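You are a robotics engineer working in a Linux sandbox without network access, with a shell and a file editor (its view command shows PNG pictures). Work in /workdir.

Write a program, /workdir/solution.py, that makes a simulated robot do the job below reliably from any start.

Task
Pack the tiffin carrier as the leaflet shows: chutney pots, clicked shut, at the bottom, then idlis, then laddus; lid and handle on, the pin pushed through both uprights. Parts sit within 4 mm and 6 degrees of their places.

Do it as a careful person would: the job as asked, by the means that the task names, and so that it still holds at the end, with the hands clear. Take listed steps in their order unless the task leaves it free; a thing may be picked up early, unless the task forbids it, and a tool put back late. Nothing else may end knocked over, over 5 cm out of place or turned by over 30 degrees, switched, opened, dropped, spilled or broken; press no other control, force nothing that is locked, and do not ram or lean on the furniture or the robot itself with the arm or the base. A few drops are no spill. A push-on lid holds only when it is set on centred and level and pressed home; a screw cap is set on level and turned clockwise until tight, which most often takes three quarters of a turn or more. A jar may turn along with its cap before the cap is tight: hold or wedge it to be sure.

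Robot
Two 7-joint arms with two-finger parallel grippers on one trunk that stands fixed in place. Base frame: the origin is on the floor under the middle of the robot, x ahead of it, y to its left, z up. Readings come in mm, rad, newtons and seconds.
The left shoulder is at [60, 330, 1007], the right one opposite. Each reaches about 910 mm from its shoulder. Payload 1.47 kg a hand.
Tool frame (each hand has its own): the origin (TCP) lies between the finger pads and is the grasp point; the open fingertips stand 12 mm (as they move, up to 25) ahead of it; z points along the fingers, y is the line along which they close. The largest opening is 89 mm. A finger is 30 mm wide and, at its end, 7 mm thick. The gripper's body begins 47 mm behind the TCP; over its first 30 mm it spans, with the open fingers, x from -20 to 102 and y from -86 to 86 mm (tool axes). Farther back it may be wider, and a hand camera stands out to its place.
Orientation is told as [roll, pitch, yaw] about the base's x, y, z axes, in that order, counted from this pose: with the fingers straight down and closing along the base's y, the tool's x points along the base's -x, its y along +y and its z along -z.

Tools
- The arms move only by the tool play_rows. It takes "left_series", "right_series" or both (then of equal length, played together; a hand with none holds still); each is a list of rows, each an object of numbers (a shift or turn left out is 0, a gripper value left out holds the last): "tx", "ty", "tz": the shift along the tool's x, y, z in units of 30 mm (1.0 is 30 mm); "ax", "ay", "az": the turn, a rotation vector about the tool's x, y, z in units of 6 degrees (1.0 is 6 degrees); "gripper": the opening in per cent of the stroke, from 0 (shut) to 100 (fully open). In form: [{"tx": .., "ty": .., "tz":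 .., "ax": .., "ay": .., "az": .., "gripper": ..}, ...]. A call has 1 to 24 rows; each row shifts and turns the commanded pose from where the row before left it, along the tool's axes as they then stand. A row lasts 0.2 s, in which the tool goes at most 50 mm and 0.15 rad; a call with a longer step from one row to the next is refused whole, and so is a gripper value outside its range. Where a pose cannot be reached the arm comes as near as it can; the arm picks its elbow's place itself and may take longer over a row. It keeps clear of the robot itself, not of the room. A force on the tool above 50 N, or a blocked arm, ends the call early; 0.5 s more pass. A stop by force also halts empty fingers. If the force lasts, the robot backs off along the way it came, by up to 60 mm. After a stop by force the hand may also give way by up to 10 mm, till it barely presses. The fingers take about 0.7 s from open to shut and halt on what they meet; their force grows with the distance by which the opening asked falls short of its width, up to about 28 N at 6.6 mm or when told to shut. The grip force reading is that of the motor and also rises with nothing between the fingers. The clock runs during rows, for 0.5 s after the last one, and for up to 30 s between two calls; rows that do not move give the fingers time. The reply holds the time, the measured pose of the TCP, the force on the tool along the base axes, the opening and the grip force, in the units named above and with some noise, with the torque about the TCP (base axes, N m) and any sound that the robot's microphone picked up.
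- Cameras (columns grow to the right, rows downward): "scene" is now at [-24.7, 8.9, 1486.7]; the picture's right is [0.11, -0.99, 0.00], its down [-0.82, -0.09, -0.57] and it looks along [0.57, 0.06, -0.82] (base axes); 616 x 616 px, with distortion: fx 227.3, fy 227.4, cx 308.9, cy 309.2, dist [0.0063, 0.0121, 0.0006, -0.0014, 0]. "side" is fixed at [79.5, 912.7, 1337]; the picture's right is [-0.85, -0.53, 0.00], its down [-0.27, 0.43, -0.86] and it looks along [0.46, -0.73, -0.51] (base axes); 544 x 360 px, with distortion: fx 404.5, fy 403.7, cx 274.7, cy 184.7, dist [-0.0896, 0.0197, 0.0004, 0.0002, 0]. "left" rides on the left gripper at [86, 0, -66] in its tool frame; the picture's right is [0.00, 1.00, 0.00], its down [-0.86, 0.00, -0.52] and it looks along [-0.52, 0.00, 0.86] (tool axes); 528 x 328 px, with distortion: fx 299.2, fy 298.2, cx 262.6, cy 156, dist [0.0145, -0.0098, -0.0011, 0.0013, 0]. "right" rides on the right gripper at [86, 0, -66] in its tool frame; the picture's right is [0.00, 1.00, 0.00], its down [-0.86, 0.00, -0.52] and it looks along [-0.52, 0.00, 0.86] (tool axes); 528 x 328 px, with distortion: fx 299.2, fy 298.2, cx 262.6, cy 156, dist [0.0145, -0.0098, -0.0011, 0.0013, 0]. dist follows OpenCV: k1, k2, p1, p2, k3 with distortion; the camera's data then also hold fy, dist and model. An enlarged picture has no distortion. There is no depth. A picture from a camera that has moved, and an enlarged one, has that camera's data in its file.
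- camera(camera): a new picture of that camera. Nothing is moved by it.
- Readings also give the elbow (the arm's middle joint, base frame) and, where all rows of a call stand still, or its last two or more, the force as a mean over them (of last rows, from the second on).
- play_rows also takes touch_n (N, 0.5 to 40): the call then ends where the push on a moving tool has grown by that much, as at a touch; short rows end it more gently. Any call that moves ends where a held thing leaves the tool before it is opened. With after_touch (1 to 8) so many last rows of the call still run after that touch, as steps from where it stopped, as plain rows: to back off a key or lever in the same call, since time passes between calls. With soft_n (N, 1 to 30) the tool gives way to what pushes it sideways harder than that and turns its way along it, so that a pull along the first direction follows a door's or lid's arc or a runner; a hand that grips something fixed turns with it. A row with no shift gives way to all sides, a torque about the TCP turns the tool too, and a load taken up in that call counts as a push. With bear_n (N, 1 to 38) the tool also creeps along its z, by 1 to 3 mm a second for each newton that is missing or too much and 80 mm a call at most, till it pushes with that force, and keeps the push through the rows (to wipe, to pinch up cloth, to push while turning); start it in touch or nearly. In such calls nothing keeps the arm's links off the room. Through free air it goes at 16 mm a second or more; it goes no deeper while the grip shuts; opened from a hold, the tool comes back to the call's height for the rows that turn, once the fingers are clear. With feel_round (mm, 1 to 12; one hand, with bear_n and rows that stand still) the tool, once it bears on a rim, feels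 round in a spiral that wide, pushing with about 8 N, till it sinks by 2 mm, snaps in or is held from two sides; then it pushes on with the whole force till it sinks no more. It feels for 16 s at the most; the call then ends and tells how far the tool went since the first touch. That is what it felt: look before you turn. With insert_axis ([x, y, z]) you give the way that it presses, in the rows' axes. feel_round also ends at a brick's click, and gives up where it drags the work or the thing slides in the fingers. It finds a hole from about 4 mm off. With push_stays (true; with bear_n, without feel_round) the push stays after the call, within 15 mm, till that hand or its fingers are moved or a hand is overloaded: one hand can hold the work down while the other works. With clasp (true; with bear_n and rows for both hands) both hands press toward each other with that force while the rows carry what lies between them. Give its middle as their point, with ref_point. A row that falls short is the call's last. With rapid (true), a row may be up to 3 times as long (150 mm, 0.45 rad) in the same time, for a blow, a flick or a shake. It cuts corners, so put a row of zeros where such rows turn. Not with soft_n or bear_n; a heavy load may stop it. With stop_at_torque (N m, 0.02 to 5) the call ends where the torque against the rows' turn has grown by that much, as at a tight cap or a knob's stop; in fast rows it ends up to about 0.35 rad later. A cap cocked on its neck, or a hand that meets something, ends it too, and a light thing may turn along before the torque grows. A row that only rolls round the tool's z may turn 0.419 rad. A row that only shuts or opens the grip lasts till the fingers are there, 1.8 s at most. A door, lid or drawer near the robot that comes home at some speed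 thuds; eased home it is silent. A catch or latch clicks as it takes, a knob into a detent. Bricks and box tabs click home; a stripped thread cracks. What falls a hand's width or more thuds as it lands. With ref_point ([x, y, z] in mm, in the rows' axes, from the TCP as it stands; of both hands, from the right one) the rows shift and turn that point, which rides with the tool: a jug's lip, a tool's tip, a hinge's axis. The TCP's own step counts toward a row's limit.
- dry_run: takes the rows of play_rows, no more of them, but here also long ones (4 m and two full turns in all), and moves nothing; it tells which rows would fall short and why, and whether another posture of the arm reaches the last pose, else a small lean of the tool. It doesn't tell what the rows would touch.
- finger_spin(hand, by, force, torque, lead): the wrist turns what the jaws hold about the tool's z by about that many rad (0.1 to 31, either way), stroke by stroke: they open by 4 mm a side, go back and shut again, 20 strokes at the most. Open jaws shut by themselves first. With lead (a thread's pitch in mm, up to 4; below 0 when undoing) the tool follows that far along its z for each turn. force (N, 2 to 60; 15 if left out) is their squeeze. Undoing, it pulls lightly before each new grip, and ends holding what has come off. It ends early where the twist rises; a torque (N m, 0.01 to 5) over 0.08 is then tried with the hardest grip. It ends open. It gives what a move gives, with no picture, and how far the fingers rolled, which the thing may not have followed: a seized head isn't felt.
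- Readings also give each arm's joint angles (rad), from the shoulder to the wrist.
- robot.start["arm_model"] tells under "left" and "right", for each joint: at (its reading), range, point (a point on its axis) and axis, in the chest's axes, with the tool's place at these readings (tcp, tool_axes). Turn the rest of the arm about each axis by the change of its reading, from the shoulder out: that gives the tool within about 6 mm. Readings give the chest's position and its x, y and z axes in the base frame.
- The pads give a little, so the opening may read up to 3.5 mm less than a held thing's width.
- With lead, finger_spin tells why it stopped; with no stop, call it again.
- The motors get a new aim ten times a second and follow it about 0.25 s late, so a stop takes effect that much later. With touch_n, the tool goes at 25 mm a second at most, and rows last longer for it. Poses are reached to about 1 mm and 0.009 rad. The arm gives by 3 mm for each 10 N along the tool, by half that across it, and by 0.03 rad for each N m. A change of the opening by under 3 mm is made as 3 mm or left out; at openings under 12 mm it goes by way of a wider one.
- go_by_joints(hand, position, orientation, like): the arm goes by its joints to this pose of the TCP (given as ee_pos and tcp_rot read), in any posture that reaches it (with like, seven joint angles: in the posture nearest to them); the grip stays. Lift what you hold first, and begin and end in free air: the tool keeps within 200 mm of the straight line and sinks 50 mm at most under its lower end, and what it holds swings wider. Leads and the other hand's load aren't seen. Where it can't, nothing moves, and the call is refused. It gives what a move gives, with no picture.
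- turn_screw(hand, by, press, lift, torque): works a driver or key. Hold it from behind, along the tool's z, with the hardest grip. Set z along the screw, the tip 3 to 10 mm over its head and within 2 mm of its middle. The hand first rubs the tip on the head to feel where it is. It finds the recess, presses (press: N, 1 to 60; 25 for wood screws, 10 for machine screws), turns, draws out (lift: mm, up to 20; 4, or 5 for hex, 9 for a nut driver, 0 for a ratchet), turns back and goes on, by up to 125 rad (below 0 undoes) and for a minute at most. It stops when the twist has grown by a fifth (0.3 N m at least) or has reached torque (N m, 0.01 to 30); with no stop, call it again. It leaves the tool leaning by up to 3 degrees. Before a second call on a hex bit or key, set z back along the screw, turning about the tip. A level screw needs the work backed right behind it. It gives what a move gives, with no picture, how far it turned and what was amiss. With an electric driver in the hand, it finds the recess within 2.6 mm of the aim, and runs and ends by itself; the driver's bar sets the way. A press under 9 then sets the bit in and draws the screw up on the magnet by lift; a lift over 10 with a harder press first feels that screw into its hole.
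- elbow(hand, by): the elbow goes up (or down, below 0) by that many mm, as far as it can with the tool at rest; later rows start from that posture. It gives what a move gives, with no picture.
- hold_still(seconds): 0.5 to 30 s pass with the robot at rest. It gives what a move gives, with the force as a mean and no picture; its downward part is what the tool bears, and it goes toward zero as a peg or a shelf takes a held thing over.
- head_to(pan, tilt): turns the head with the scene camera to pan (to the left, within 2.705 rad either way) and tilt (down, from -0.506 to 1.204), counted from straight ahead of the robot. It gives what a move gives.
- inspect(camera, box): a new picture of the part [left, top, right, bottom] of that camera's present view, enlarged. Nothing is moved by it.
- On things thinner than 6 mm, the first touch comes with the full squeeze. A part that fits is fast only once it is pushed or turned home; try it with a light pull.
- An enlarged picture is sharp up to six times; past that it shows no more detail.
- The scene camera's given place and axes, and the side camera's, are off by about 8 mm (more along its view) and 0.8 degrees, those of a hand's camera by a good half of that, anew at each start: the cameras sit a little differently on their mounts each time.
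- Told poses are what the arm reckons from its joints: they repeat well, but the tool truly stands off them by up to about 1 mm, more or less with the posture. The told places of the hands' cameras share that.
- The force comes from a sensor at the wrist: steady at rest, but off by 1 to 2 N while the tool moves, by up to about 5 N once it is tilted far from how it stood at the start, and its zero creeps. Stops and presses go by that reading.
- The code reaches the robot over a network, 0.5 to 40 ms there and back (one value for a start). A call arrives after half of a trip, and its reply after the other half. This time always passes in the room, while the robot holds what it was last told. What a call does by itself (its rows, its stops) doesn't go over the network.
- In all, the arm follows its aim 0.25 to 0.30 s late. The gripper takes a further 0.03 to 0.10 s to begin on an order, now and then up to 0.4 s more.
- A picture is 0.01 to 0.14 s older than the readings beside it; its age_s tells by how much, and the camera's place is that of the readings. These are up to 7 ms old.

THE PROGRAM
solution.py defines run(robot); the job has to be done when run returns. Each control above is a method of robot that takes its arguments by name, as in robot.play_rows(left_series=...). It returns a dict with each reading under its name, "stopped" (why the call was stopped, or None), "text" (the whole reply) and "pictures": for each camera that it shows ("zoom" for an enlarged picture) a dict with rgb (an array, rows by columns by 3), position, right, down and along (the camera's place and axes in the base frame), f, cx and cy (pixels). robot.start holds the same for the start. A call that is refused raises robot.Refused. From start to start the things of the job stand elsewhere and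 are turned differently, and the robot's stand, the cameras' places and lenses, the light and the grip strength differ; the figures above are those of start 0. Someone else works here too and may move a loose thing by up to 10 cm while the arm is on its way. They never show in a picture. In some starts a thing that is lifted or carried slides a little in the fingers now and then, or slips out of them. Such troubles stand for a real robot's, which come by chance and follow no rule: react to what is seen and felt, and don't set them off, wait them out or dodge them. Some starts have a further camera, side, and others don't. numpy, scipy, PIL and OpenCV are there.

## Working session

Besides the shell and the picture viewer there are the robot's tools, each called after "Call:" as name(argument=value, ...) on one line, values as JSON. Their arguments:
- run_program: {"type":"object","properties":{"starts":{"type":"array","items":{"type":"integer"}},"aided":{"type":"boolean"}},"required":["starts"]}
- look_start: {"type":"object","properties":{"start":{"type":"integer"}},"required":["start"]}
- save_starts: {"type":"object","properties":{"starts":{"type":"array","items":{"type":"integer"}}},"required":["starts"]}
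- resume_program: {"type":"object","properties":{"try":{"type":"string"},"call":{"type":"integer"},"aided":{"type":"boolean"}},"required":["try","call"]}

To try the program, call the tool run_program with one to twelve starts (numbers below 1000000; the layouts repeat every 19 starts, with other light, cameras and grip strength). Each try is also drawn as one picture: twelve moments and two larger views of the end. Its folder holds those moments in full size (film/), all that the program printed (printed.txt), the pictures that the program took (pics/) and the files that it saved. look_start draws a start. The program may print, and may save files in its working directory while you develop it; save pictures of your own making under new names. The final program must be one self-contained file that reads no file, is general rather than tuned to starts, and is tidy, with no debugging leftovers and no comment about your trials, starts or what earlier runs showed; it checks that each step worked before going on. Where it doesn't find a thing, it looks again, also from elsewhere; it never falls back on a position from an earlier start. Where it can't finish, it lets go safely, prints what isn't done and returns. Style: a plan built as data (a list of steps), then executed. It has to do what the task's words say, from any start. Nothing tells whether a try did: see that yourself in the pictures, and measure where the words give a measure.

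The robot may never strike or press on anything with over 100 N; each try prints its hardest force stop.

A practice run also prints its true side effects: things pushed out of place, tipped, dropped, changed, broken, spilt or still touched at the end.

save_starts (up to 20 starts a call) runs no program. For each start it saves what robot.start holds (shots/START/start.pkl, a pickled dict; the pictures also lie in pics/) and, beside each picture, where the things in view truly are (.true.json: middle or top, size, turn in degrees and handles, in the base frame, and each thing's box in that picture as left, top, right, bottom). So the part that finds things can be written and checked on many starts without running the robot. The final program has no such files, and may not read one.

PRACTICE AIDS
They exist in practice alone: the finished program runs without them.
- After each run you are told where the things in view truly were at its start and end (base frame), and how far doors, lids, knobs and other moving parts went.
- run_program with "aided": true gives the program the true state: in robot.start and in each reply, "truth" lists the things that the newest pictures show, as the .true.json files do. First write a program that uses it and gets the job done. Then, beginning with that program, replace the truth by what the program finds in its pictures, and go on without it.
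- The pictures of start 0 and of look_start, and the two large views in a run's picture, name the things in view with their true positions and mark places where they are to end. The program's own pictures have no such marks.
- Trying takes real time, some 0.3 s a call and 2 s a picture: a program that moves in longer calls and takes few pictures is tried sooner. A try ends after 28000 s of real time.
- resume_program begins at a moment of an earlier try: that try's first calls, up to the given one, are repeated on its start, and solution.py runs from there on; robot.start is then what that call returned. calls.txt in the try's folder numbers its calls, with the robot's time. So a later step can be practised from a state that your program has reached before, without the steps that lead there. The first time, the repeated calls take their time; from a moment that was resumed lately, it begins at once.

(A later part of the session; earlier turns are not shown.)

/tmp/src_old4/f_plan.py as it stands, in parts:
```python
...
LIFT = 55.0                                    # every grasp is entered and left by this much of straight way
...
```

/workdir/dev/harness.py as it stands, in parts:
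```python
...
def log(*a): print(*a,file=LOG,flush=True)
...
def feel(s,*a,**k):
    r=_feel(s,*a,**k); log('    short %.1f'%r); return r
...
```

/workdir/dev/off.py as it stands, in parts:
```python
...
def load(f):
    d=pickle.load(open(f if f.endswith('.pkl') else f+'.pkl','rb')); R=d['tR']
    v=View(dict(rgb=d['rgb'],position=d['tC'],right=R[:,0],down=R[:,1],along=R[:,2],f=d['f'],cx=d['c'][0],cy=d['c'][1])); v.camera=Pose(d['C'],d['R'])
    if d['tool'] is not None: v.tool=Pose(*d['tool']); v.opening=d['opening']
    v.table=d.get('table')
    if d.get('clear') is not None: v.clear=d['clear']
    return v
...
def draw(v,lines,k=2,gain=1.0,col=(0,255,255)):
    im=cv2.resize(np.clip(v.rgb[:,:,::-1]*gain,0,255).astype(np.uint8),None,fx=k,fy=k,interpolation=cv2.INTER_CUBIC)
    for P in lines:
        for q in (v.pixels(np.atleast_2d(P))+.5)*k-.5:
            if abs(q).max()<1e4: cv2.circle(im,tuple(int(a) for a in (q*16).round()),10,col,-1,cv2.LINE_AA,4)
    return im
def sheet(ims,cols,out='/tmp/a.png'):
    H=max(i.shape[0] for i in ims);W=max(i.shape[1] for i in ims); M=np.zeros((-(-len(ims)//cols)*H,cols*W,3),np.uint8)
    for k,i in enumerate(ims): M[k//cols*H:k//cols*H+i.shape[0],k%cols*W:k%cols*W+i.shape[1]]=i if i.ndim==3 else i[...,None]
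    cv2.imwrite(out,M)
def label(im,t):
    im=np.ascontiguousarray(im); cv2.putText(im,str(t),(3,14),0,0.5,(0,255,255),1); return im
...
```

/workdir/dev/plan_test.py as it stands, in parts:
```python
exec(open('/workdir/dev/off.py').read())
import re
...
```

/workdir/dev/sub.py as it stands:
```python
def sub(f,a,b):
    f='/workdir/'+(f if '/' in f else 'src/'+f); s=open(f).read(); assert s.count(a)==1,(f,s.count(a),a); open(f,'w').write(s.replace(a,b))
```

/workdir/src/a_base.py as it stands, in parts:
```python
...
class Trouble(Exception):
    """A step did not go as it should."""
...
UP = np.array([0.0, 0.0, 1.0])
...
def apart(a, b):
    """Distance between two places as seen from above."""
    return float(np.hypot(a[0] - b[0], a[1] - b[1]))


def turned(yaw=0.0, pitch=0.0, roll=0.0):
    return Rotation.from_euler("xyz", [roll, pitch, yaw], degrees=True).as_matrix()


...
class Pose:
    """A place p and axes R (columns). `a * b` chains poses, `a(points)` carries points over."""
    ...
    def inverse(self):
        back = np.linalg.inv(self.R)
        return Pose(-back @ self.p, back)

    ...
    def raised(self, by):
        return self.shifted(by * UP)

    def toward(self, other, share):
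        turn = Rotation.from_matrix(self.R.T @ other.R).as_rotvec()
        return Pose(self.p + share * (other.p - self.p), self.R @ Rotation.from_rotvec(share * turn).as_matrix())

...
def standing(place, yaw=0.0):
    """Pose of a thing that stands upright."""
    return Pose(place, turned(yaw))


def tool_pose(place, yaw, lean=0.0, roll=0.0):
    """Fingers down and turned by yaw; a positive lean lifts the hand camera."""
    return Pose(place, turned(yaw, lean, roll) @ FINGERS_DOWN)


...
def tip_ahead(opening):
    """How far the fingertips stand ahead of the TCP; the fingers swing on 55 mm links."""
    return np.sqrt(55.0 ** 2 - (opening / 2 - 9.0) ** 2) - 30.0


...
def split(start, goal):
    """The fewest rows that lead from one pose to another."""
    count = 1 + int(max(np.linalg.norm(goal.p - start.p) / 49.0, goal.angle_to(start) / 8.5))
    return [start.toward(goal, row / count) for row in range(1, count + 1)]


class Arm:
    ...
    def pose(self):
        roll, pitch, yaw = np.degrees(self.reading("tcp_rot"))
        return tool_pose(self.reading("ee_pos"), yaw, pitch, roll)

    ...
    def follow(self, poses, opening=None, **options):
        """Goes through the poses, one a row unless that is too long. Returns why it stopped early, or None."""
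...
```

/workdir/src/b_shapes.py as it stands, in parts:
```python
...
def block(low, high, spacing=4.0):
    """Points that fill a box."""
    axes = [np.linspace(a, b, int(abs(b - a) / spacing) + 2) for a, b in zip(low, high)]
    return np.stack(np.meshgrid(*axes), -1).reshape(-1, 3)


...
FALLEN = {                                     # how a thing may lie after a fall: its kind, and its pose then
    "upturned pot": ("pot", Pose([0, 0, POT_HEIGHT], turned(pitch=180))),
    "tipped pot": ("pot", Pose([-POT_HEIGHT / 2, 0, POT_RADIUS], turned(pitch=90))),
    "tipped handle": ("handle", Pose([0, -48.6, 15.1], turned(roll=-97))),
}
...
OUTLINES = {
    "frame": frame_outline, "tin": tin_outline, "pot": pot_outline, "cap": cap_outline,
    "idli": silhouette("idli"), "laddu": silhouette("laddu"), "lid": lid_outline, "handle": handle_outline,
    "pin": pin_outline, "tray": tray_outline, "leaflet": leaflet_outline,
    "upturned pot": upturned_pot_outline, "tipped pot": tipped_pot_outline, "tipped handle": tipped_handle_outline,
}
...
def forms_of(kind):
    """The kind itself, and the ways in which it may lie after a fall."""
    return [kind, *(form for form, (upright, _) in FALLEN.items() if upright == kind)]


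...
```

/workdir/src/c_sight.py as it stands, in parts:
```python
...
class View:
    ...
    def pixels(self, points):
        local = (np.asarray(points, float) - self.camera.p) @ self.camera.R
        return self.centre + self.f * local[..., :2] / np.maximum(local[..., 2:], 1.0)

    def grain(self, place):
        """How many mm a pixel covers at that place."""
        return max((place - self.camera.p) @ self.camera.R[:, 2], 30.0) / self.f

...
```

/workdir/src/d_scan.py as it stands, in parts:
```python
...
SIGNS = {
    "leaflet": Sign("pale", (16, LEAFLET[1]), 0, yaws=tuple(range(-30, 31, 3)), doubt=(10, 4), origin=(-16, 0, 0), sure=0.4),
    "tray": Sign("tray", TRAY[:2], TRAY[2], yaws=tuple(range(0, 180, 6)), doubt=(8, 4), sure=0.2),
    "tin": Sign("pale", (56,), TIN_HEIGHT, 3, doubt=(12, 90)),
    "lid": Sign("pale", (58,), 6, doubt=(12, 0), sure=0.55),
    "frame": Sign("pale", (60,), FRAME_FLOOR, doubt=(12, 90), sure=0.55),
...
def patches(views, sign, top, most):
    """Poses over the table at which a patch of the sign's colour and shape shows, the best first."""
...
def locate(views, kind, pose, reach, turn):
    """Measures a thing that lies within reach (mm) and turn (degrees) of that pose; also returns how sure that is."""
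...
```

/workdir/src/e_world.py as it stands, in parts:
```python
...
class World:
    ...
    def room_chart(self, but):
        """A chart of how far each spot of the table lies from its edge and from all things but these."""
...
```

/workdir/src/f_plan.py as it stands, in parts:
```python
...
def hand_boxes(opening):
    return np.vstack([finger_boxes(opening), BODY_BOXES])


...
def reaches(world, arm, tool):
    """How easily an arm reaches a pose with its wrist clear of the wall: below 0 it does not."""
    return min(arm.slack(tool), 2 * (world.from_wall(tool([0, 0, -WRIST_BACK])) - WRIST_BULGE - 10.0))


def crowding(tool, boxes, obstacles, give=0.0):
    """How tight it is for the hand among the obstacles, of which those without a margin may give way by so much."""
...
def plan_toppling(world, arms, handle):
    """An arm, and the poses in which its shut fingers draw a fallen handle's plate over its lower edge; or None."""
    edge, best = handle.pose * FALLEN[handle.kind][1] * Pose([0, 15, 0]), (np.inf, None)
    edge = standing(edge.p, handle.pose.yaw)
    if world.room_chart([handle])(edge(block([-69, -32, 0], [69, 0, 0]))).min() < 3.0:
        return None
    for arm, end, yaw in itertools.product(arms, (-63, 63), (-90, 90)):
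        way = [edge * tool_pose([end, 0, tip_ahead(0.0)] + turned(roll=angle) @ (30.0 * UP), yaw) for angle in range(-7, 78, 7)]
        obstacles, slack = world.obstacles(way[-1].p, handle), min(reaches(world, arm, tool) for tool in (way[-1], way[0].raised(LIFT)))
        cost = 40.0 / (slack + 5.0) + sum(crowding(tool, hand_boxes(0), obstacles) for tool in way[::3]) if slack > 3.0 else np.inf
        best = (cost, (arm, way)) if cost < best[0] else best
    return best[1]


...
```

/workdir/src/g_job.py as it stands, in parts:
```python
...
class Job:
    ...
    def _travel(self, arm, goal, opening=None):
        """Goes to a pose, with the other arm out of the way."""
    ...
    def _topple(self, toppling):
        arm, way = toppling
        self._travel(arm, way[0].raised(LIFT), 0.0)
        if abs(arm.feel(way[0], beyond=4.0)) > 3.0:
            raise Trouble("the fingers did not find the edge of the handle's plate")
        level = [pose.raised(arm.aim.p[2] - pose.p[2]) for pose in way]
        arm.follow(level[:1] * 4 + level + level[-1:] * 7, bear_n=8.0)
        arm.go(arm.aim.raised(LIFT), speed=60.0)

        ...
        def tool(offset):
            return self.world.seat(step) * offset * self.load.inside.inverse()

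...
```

```bash
cd /workdir; python3 - <<'EOF'
exec(open('/workdir/dev/sub.py').read())
sub('f_plan.py','''    """An arm, and the poses in which its shut fingers draw a fallen handle's plate over its lower edge; or None."""
    edge, best = handle.pose * FALLEN[handle.kind][1] * Pose([0, 15, 0]), (np.inf, None)
    edge = standing(edge.p, handle.pose.yaw)
    if world.room_chart([handle])(edge(block([-69, -32, 0], [69, 0, 0]))).min() < 3.0:
        return None
    for arm, end, yaw in itertools.product(arms, (-63, 63), (-90, 90)):
        way = [edge * tool_pose([end, 0, tip_ahead(0.0)] + turned(roll=angle) @ (30.0 * UP), yaw) for angle in range(-7, 78, 7)]
        obstacles, slack = world.obstacles(way[-1].p, handle), min(reaches(world, arm, tool) for tool in (way[-1], way[0].raised(LIFT)))
        cost = 40.0 / (slack + 5.0) + sum(crowding(tool, hand_boxes(0), obstacles) for tool in way[::3]) if slack > 3.0 else np.inf
        best = (cost, (arm, way)) if cost < best[0] else best
    return best[1]
''','''    """An arm, and the poses between which its shut fingers draw the upper edge of a fallen handle's plate over; or None."""
    edge, best = standing((handle.pose * FALLEN[handle.kind][1])([0, -15, 0]), handle.pose.yaw), (np.inf, None)
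    if world.room_chart([handle])(edge(block([-69, -36, 0], [69, 0, 0]))).min() < 3.0:
        return None
    for arm, end, yaw in itertools.product(arms, (-63, 63), (-90, 90)):
        start, goal = (edge * tool_pose([end, y, tip_ahead(0.0)], yaw) for y in (0, -32))
        low = goal.raised(world.z + 3.0 - edge.p[2])
        if (slack := min(reaches(world, arm, tool) for tool in (start.raised(LIFT), low))) > 3.0:
            cost = 40.0 / slack + sum(crowding(tool, hand_boxes(0), world.obstacles(tool.p, handle)) for tool in (start, low))
            best = (cost, (arm, start, goal)) if cost < best[0] else best
    return best[1]
''')
sub('g_job.py','''        arm, way = toppling
        self._travel(arm, way[0].raised(LIFT), 0.0)
        if abs(arm.feel(way[0], beyond=4.0)) > 3.0:
            raise Trouble("the fingers did not find the edge of the handle's plate")
        level = [pose.raised(arm.aim.p[2] - pose.p[2]) for pose in way]
        arm.follow(level[:1] * 4 + level + level[-1:] * 7, bear_n=8.0)
''','''        """Bears on the plate of a fallen handle and draws it over, which swings the bar up."""
        arm, start, goal = toppling
        self._travel(arm, start.raised(LIFT), 0.0)
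        if abs(short := arm.feel(start, beyond=4.0)) > 3.0:
            raise Trouble("the fingers did not find the edge of the handle's plate")
        arm.follow([start.toward(goal, share).raised(short) for share in np.clip(np.arange(-4, 20) / 12, 0, 1)], bear_n=8.0)
''')
EOF
cat > /tmp/f6.py <<'EOF'
exec(open('/workdir/dev/off.py').read())
import time,re
np.set_printoptions(precision=1,suppress=True,linewidth=200)
run,c=sys.argv[1],np.array(eval(sys.argv[2]),float); top=pickle.load(open(sys.argv[3],'rb'))['top']; ims=[]
for n in sys.argv[4:]:
    v=load(f'/workdir/runs/{run}/v/{int(n):03d}'); g=v.grain(c); out=[]; best=None
    for form in forms_of('pot'):
        G=[(i,q) for i,q in enumerate(patches([v],SIGNS[form],top,14)) if apart(q.p,c)<60]
        for i,q in G[:2]:
            p,s=locate([v],form,q,*SIGNS[form].doubt); out.append(f'{form}#{i} d{apart(p.p,q.p):.0f} {(p.p-c)[:2]} y{p.yaw:.0f} S {s:.2f}')
            if best is None or s>best[0]: best=(s,form,p)
    print(n,round(g,2),' | '.join(out))
    if best:
        s,form,p=best; im=draw(v,[p(OUTLINES[form](p.inverse()(v.camera.p))[::2,:3])],k=2); px=v.pixels(c)*2; r=2*45/g
        U,V=np.meshgrid(np.linspace(-r,r,200),np.linspace(-r,r,200)); ims.append(label(cv2.remap(im,np.float32(px[0]+U),np.float32(px[1]+V),cv2.INTER_LINEAR),f'{n} {form[:6]} {s:.2f}'))
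sheet(ims,6)
EOF
grep -E "^[0-9]+ PIC (sc|l|r)" runs/057_start94/log.txt | tr '\n' ' ' | cut -c1-400; python3 /tmp/f6.py 057_start94 "(444,-86,762)" runs/053_start94/state01.pkl 25 26 39 44 49 50 60
```

```text
4 PIC scene 5 PIC scene 6 PIC scene 9 PIC left 13 PIC left 25 PIC scene 26 PIC scene 27 PIC scene 30 PIC left 33 PIC left 36 PIC left 39 PIC left 44 PIC right 49 PIC scene 50 PIC scene 51 PIC scene 54 PIC left 57 PIC left 60 PIC left 64 PIC left 83 PIC right 95 PIC scene 96 PIC scene 97 PIC scene 102 PIC left 109 PIC left 111 PIC left 114 PIC left 116 PIC left 124 PIC left 
25 1.0 
26 0.95 upturned pot#0 d5 [ 0.9 -4.2] y0 S 0.23 | tipped pot#1 d1 [-1.2 -1.7] y-119 S 0.51 | tipped pot#2 d2 [-17.6   6.1] y69 S 0.36
39 1.34 pot#0 d2 [10.2 20.3] y0 S 0.47
44 0.23 upturned pot#0 d7 [-11.9  -0.5] y0 S 0.38 | upturned pot#1 d3 [16.5 -4.6] y0 S 0.21 | tipped pot#0 d6 [-1.5 -1.8] y60 S 0.90 | tipped pot#1 d13 [-1.5 -1.8] y60 S 0.90
49 1.0 
50 0.95 upturned pot#0 d5 [ 0.  -4.3] y0 S 0.24 | tipped pot#1 d1 [-1.1 -1.7] y-119 S 0.52 | tipped pot#2 d1 [-17.5   6. ] y69 S 0.36
60 0.23 pot#0 d1 [9.6 9.5] y0 S 0.17 | upturned pot#1 d3 [-1.9 -4.9] y0 S 0.30 | tipped pot#0 d3 [-44.6  34.1] y-54 S 0.19 | tipped pot#1 d3 [-1.3 -2.6] y60 S 0.86
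```

View /tmp/a.png

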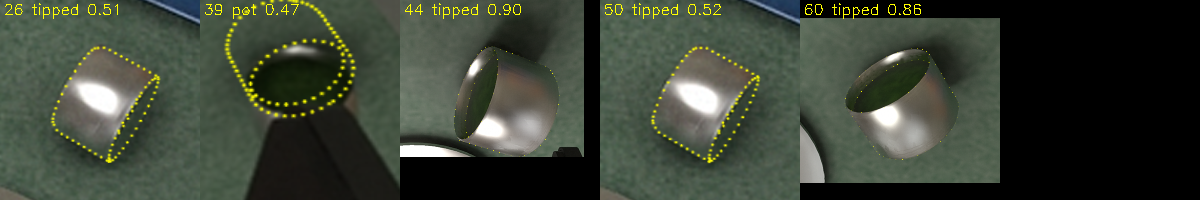

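```bash
cd /workdir; grep -E "=====|TROUBLE|fit cap|held cap|short" runs/054_start124/log.txt | sed -n '/8 click/,$p' | cut -c1-150 | head -36; python3 - <<'EOF'
import re
L=[l for l in open('/workdir/runs/054_start124/log.txt')]
i=[k for k,l in enumerate(L) if l.startswith('===== 8') ][1]
print([l.split()[0]+l.split()[2][0] for l in L[i:] if re.match(r'\d+ PIC (s|l|r)',l)][:24])
EOF
```

```text
===== 8 click on cap 3 try 0 call 257 t 397.8 cpu 46
    fit cap [422.3 260.9 739.6] yaw 97.6 tilt 0.0 d [-0.8  0.   0. ] sup 1.00 share 1.00 
    fit cap [422.3 260.9 739.6] yaw 97.6 tilt 0.0 d [-0.3  0.   0. ] sup 1.00 share 1.00 
    short 0.9
    held cap moved [0.1 0.  0. ] turn [-0.  0.  0.] sure 0.90  WAS 
!!! TROUBLE the cap slipped from the fingers
===== 8 click on cap 3 try 1 call 275 t 429.2 cpu 50
    fit cap [633.5  19.2 772.6] yaw 0.3 tilt 0.0 d [-0.3  0.2  0. ] sup 0.74 share 1.00 ERR pot [-0.5  0.2 24.6] -48 tilt 0
    fit cap [633.5  19.2 772.6] yaw 0.3 tilt 0.0 d [-0.3 -0.4  0. ] sup 0.74 share 1.00 ERR pot [-0.5  0.2 24.6] -48 tilt 0
    fit cap [588.8  43.8 772.6] yaw -75.0 tilt 0.0 d [-0.2 -0.7  0. ] sup 0.54 share 0.96 ERR pot [-0.2 -1.2 24.6] 37 tilt 0
    fit cap [588.7  43.8 772.6] yaw -75.0 tilt 0.0 d [0.2 0.8 0. ] sup 0.54 share 0.97 ERR pot [-0.3 -1.2 24.6] 37 tilt 0
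    fit cap [588.4  -6.9 772.6] yaw -119.9 tilt 0.0 d [0.1 0.4 0. ] sup 0.26 share 0.95 ERR pot [-0.6  0.1 24.6] -19 tilt 0
    fit cap [589.1  -3.1 772.6] yaw -119.9 tilt 0.0 d [ 0.3 -0.6  0. ] sup 0.42 share 0.80 ERR pot [ 0.1  3.9 24.6] -19 tilt 0
    fit cap [588.9  -3.1 772.6] yaw -119.9 tilt 0.0 d [-0.2  0.   0. ] sup 0.28 share 0.97 ERR pot [-0.1  3.9 24.6] -19 tilt 0
    fit cap [592.2  -6.9 772.6] yaw -119.9 tilt 0.0 d [-0.1 -0.6  0. ] sup 0.36 share 0.90 ERR pot [ 3.2  0.1 24.6] -19 tilt 0
!!! TROUBLE the cap is not where it was
===== 8 click on cap 3 try 2 call 288 t 457.9 cpu 60
    fit cap [633.9  19.4 772.6] yaw 0.3 tilt 0.0 d [-0.1 -0.3  0. ] sup 0.72 share 0.91 ERR pot [-0.1  0.4 24.6] -48 tilt 0
    fit cap [633.9  19.4 772.6] yaw 0.3 tilt 0.0 d [-0.6  0.3  0. ] sup 0.72 share 0.91 ERR pot [-0.1  0.4 24.6] -48 tilt 0
    fit cap [590.   43.9 772.6] yaw -75.0 tilt 0.0 d [ 0.7 -0.3  0. ] sup 0.58 share 1.00 ERR pot [ 1.  -1.1 24.6] 37 tilt 0
    fit cap [590.   43.9 772.6] yaw -75.0 tilt 0.0 d [-0.4  0.2  0. ] sup 0.58 share 1.00 ERR pot [ 1.  -1.1 24.6] 37 tilt 0
    fit cap [589.4  -2.1 772.6] yaw -119.8 tilt 0.0 d [-0.3  0.6  0. ] sup 0.36 share 0.76 
    fit cap [593.2  -4.3 772.6] yaw -119.8 tilt 0.0 d [ 0.9 -0.6  0. ] sup 0.43 share 0.77 
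    short -0.7
    short 0.4
!!! TROUBLE no hand can bring the cap to its place
===== 8 click on cap 3 try 3 call 312 t 502.8 cpu 71
    fit cap [559.   94.9 772.6] yaw 0.1 tilt 0.0 d [0.4 0.3 0. ] sup 0.67 share 1.00 ERR pot [-1.   0.9 24.6] -48 tilt 0
    fit cap [559.1  94.9 772.6] yaw 0.1 tilt 0.0 d [-0.1 -0.7  0. ] sup 0.67 share 1.00 ERR pot [-0.9  0.9 24.6] -48 tilt 0
    fit cap [514.2 119.6 772.6] yaw -75.2 tilt 0.0 d [-0.6  0.5  0. ] sup 0.60 share 0.90 ERR pot [-0.8 -0.4 24.6] 37 tilt 0
    fit cap [514.2 119.6 772.6] yaw -75.2 tilt 0.0 d [0.4 1.  0. ] sup 0.58 share 0.90 ERR pot [-0.8 -0.4 24.6] 37 tilt 0
    fit cap [518.   70.5 772.6] yaw -120.1 tilt 0.0 d [ 0.1 -0.5  0. ] sup 0.25 share 0.88 ERR pot [ 3.   1.5 24.6] -19 tilt 0
    fit cap [514.5  64.7 772.6] yaw -120.1 tilt 0.0 d [-0.7 -0.9  0. ] sup 0.34 share 0.92 ERR pot [-0.5 -4.3 24.6] -19 tilt 0
    fit cap [526.7  96.5 772.6] yaw -120.1 tilt 0.0 d [-2.1  2.6  0. ] sup 0.13 share 0.37 
    fit cap [514.7  64.7 772.6] yaw -120.1 tilt 0.0 d [-1.1 -1.2  0. ] sup 0.34 share 0.92 ERR pot [-0.3 -4.3 24.6] -19 tilt 0
    short -0.7
['279s', '280s', '281s', '284l', '288l', '292s', '293s', '294s', '297r', '301l', '304l', '312l', '314s', '315s', '316s', '319l', '322l', '325l', '328l', '331l', '335r', '339r', '343r', '346r']
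```

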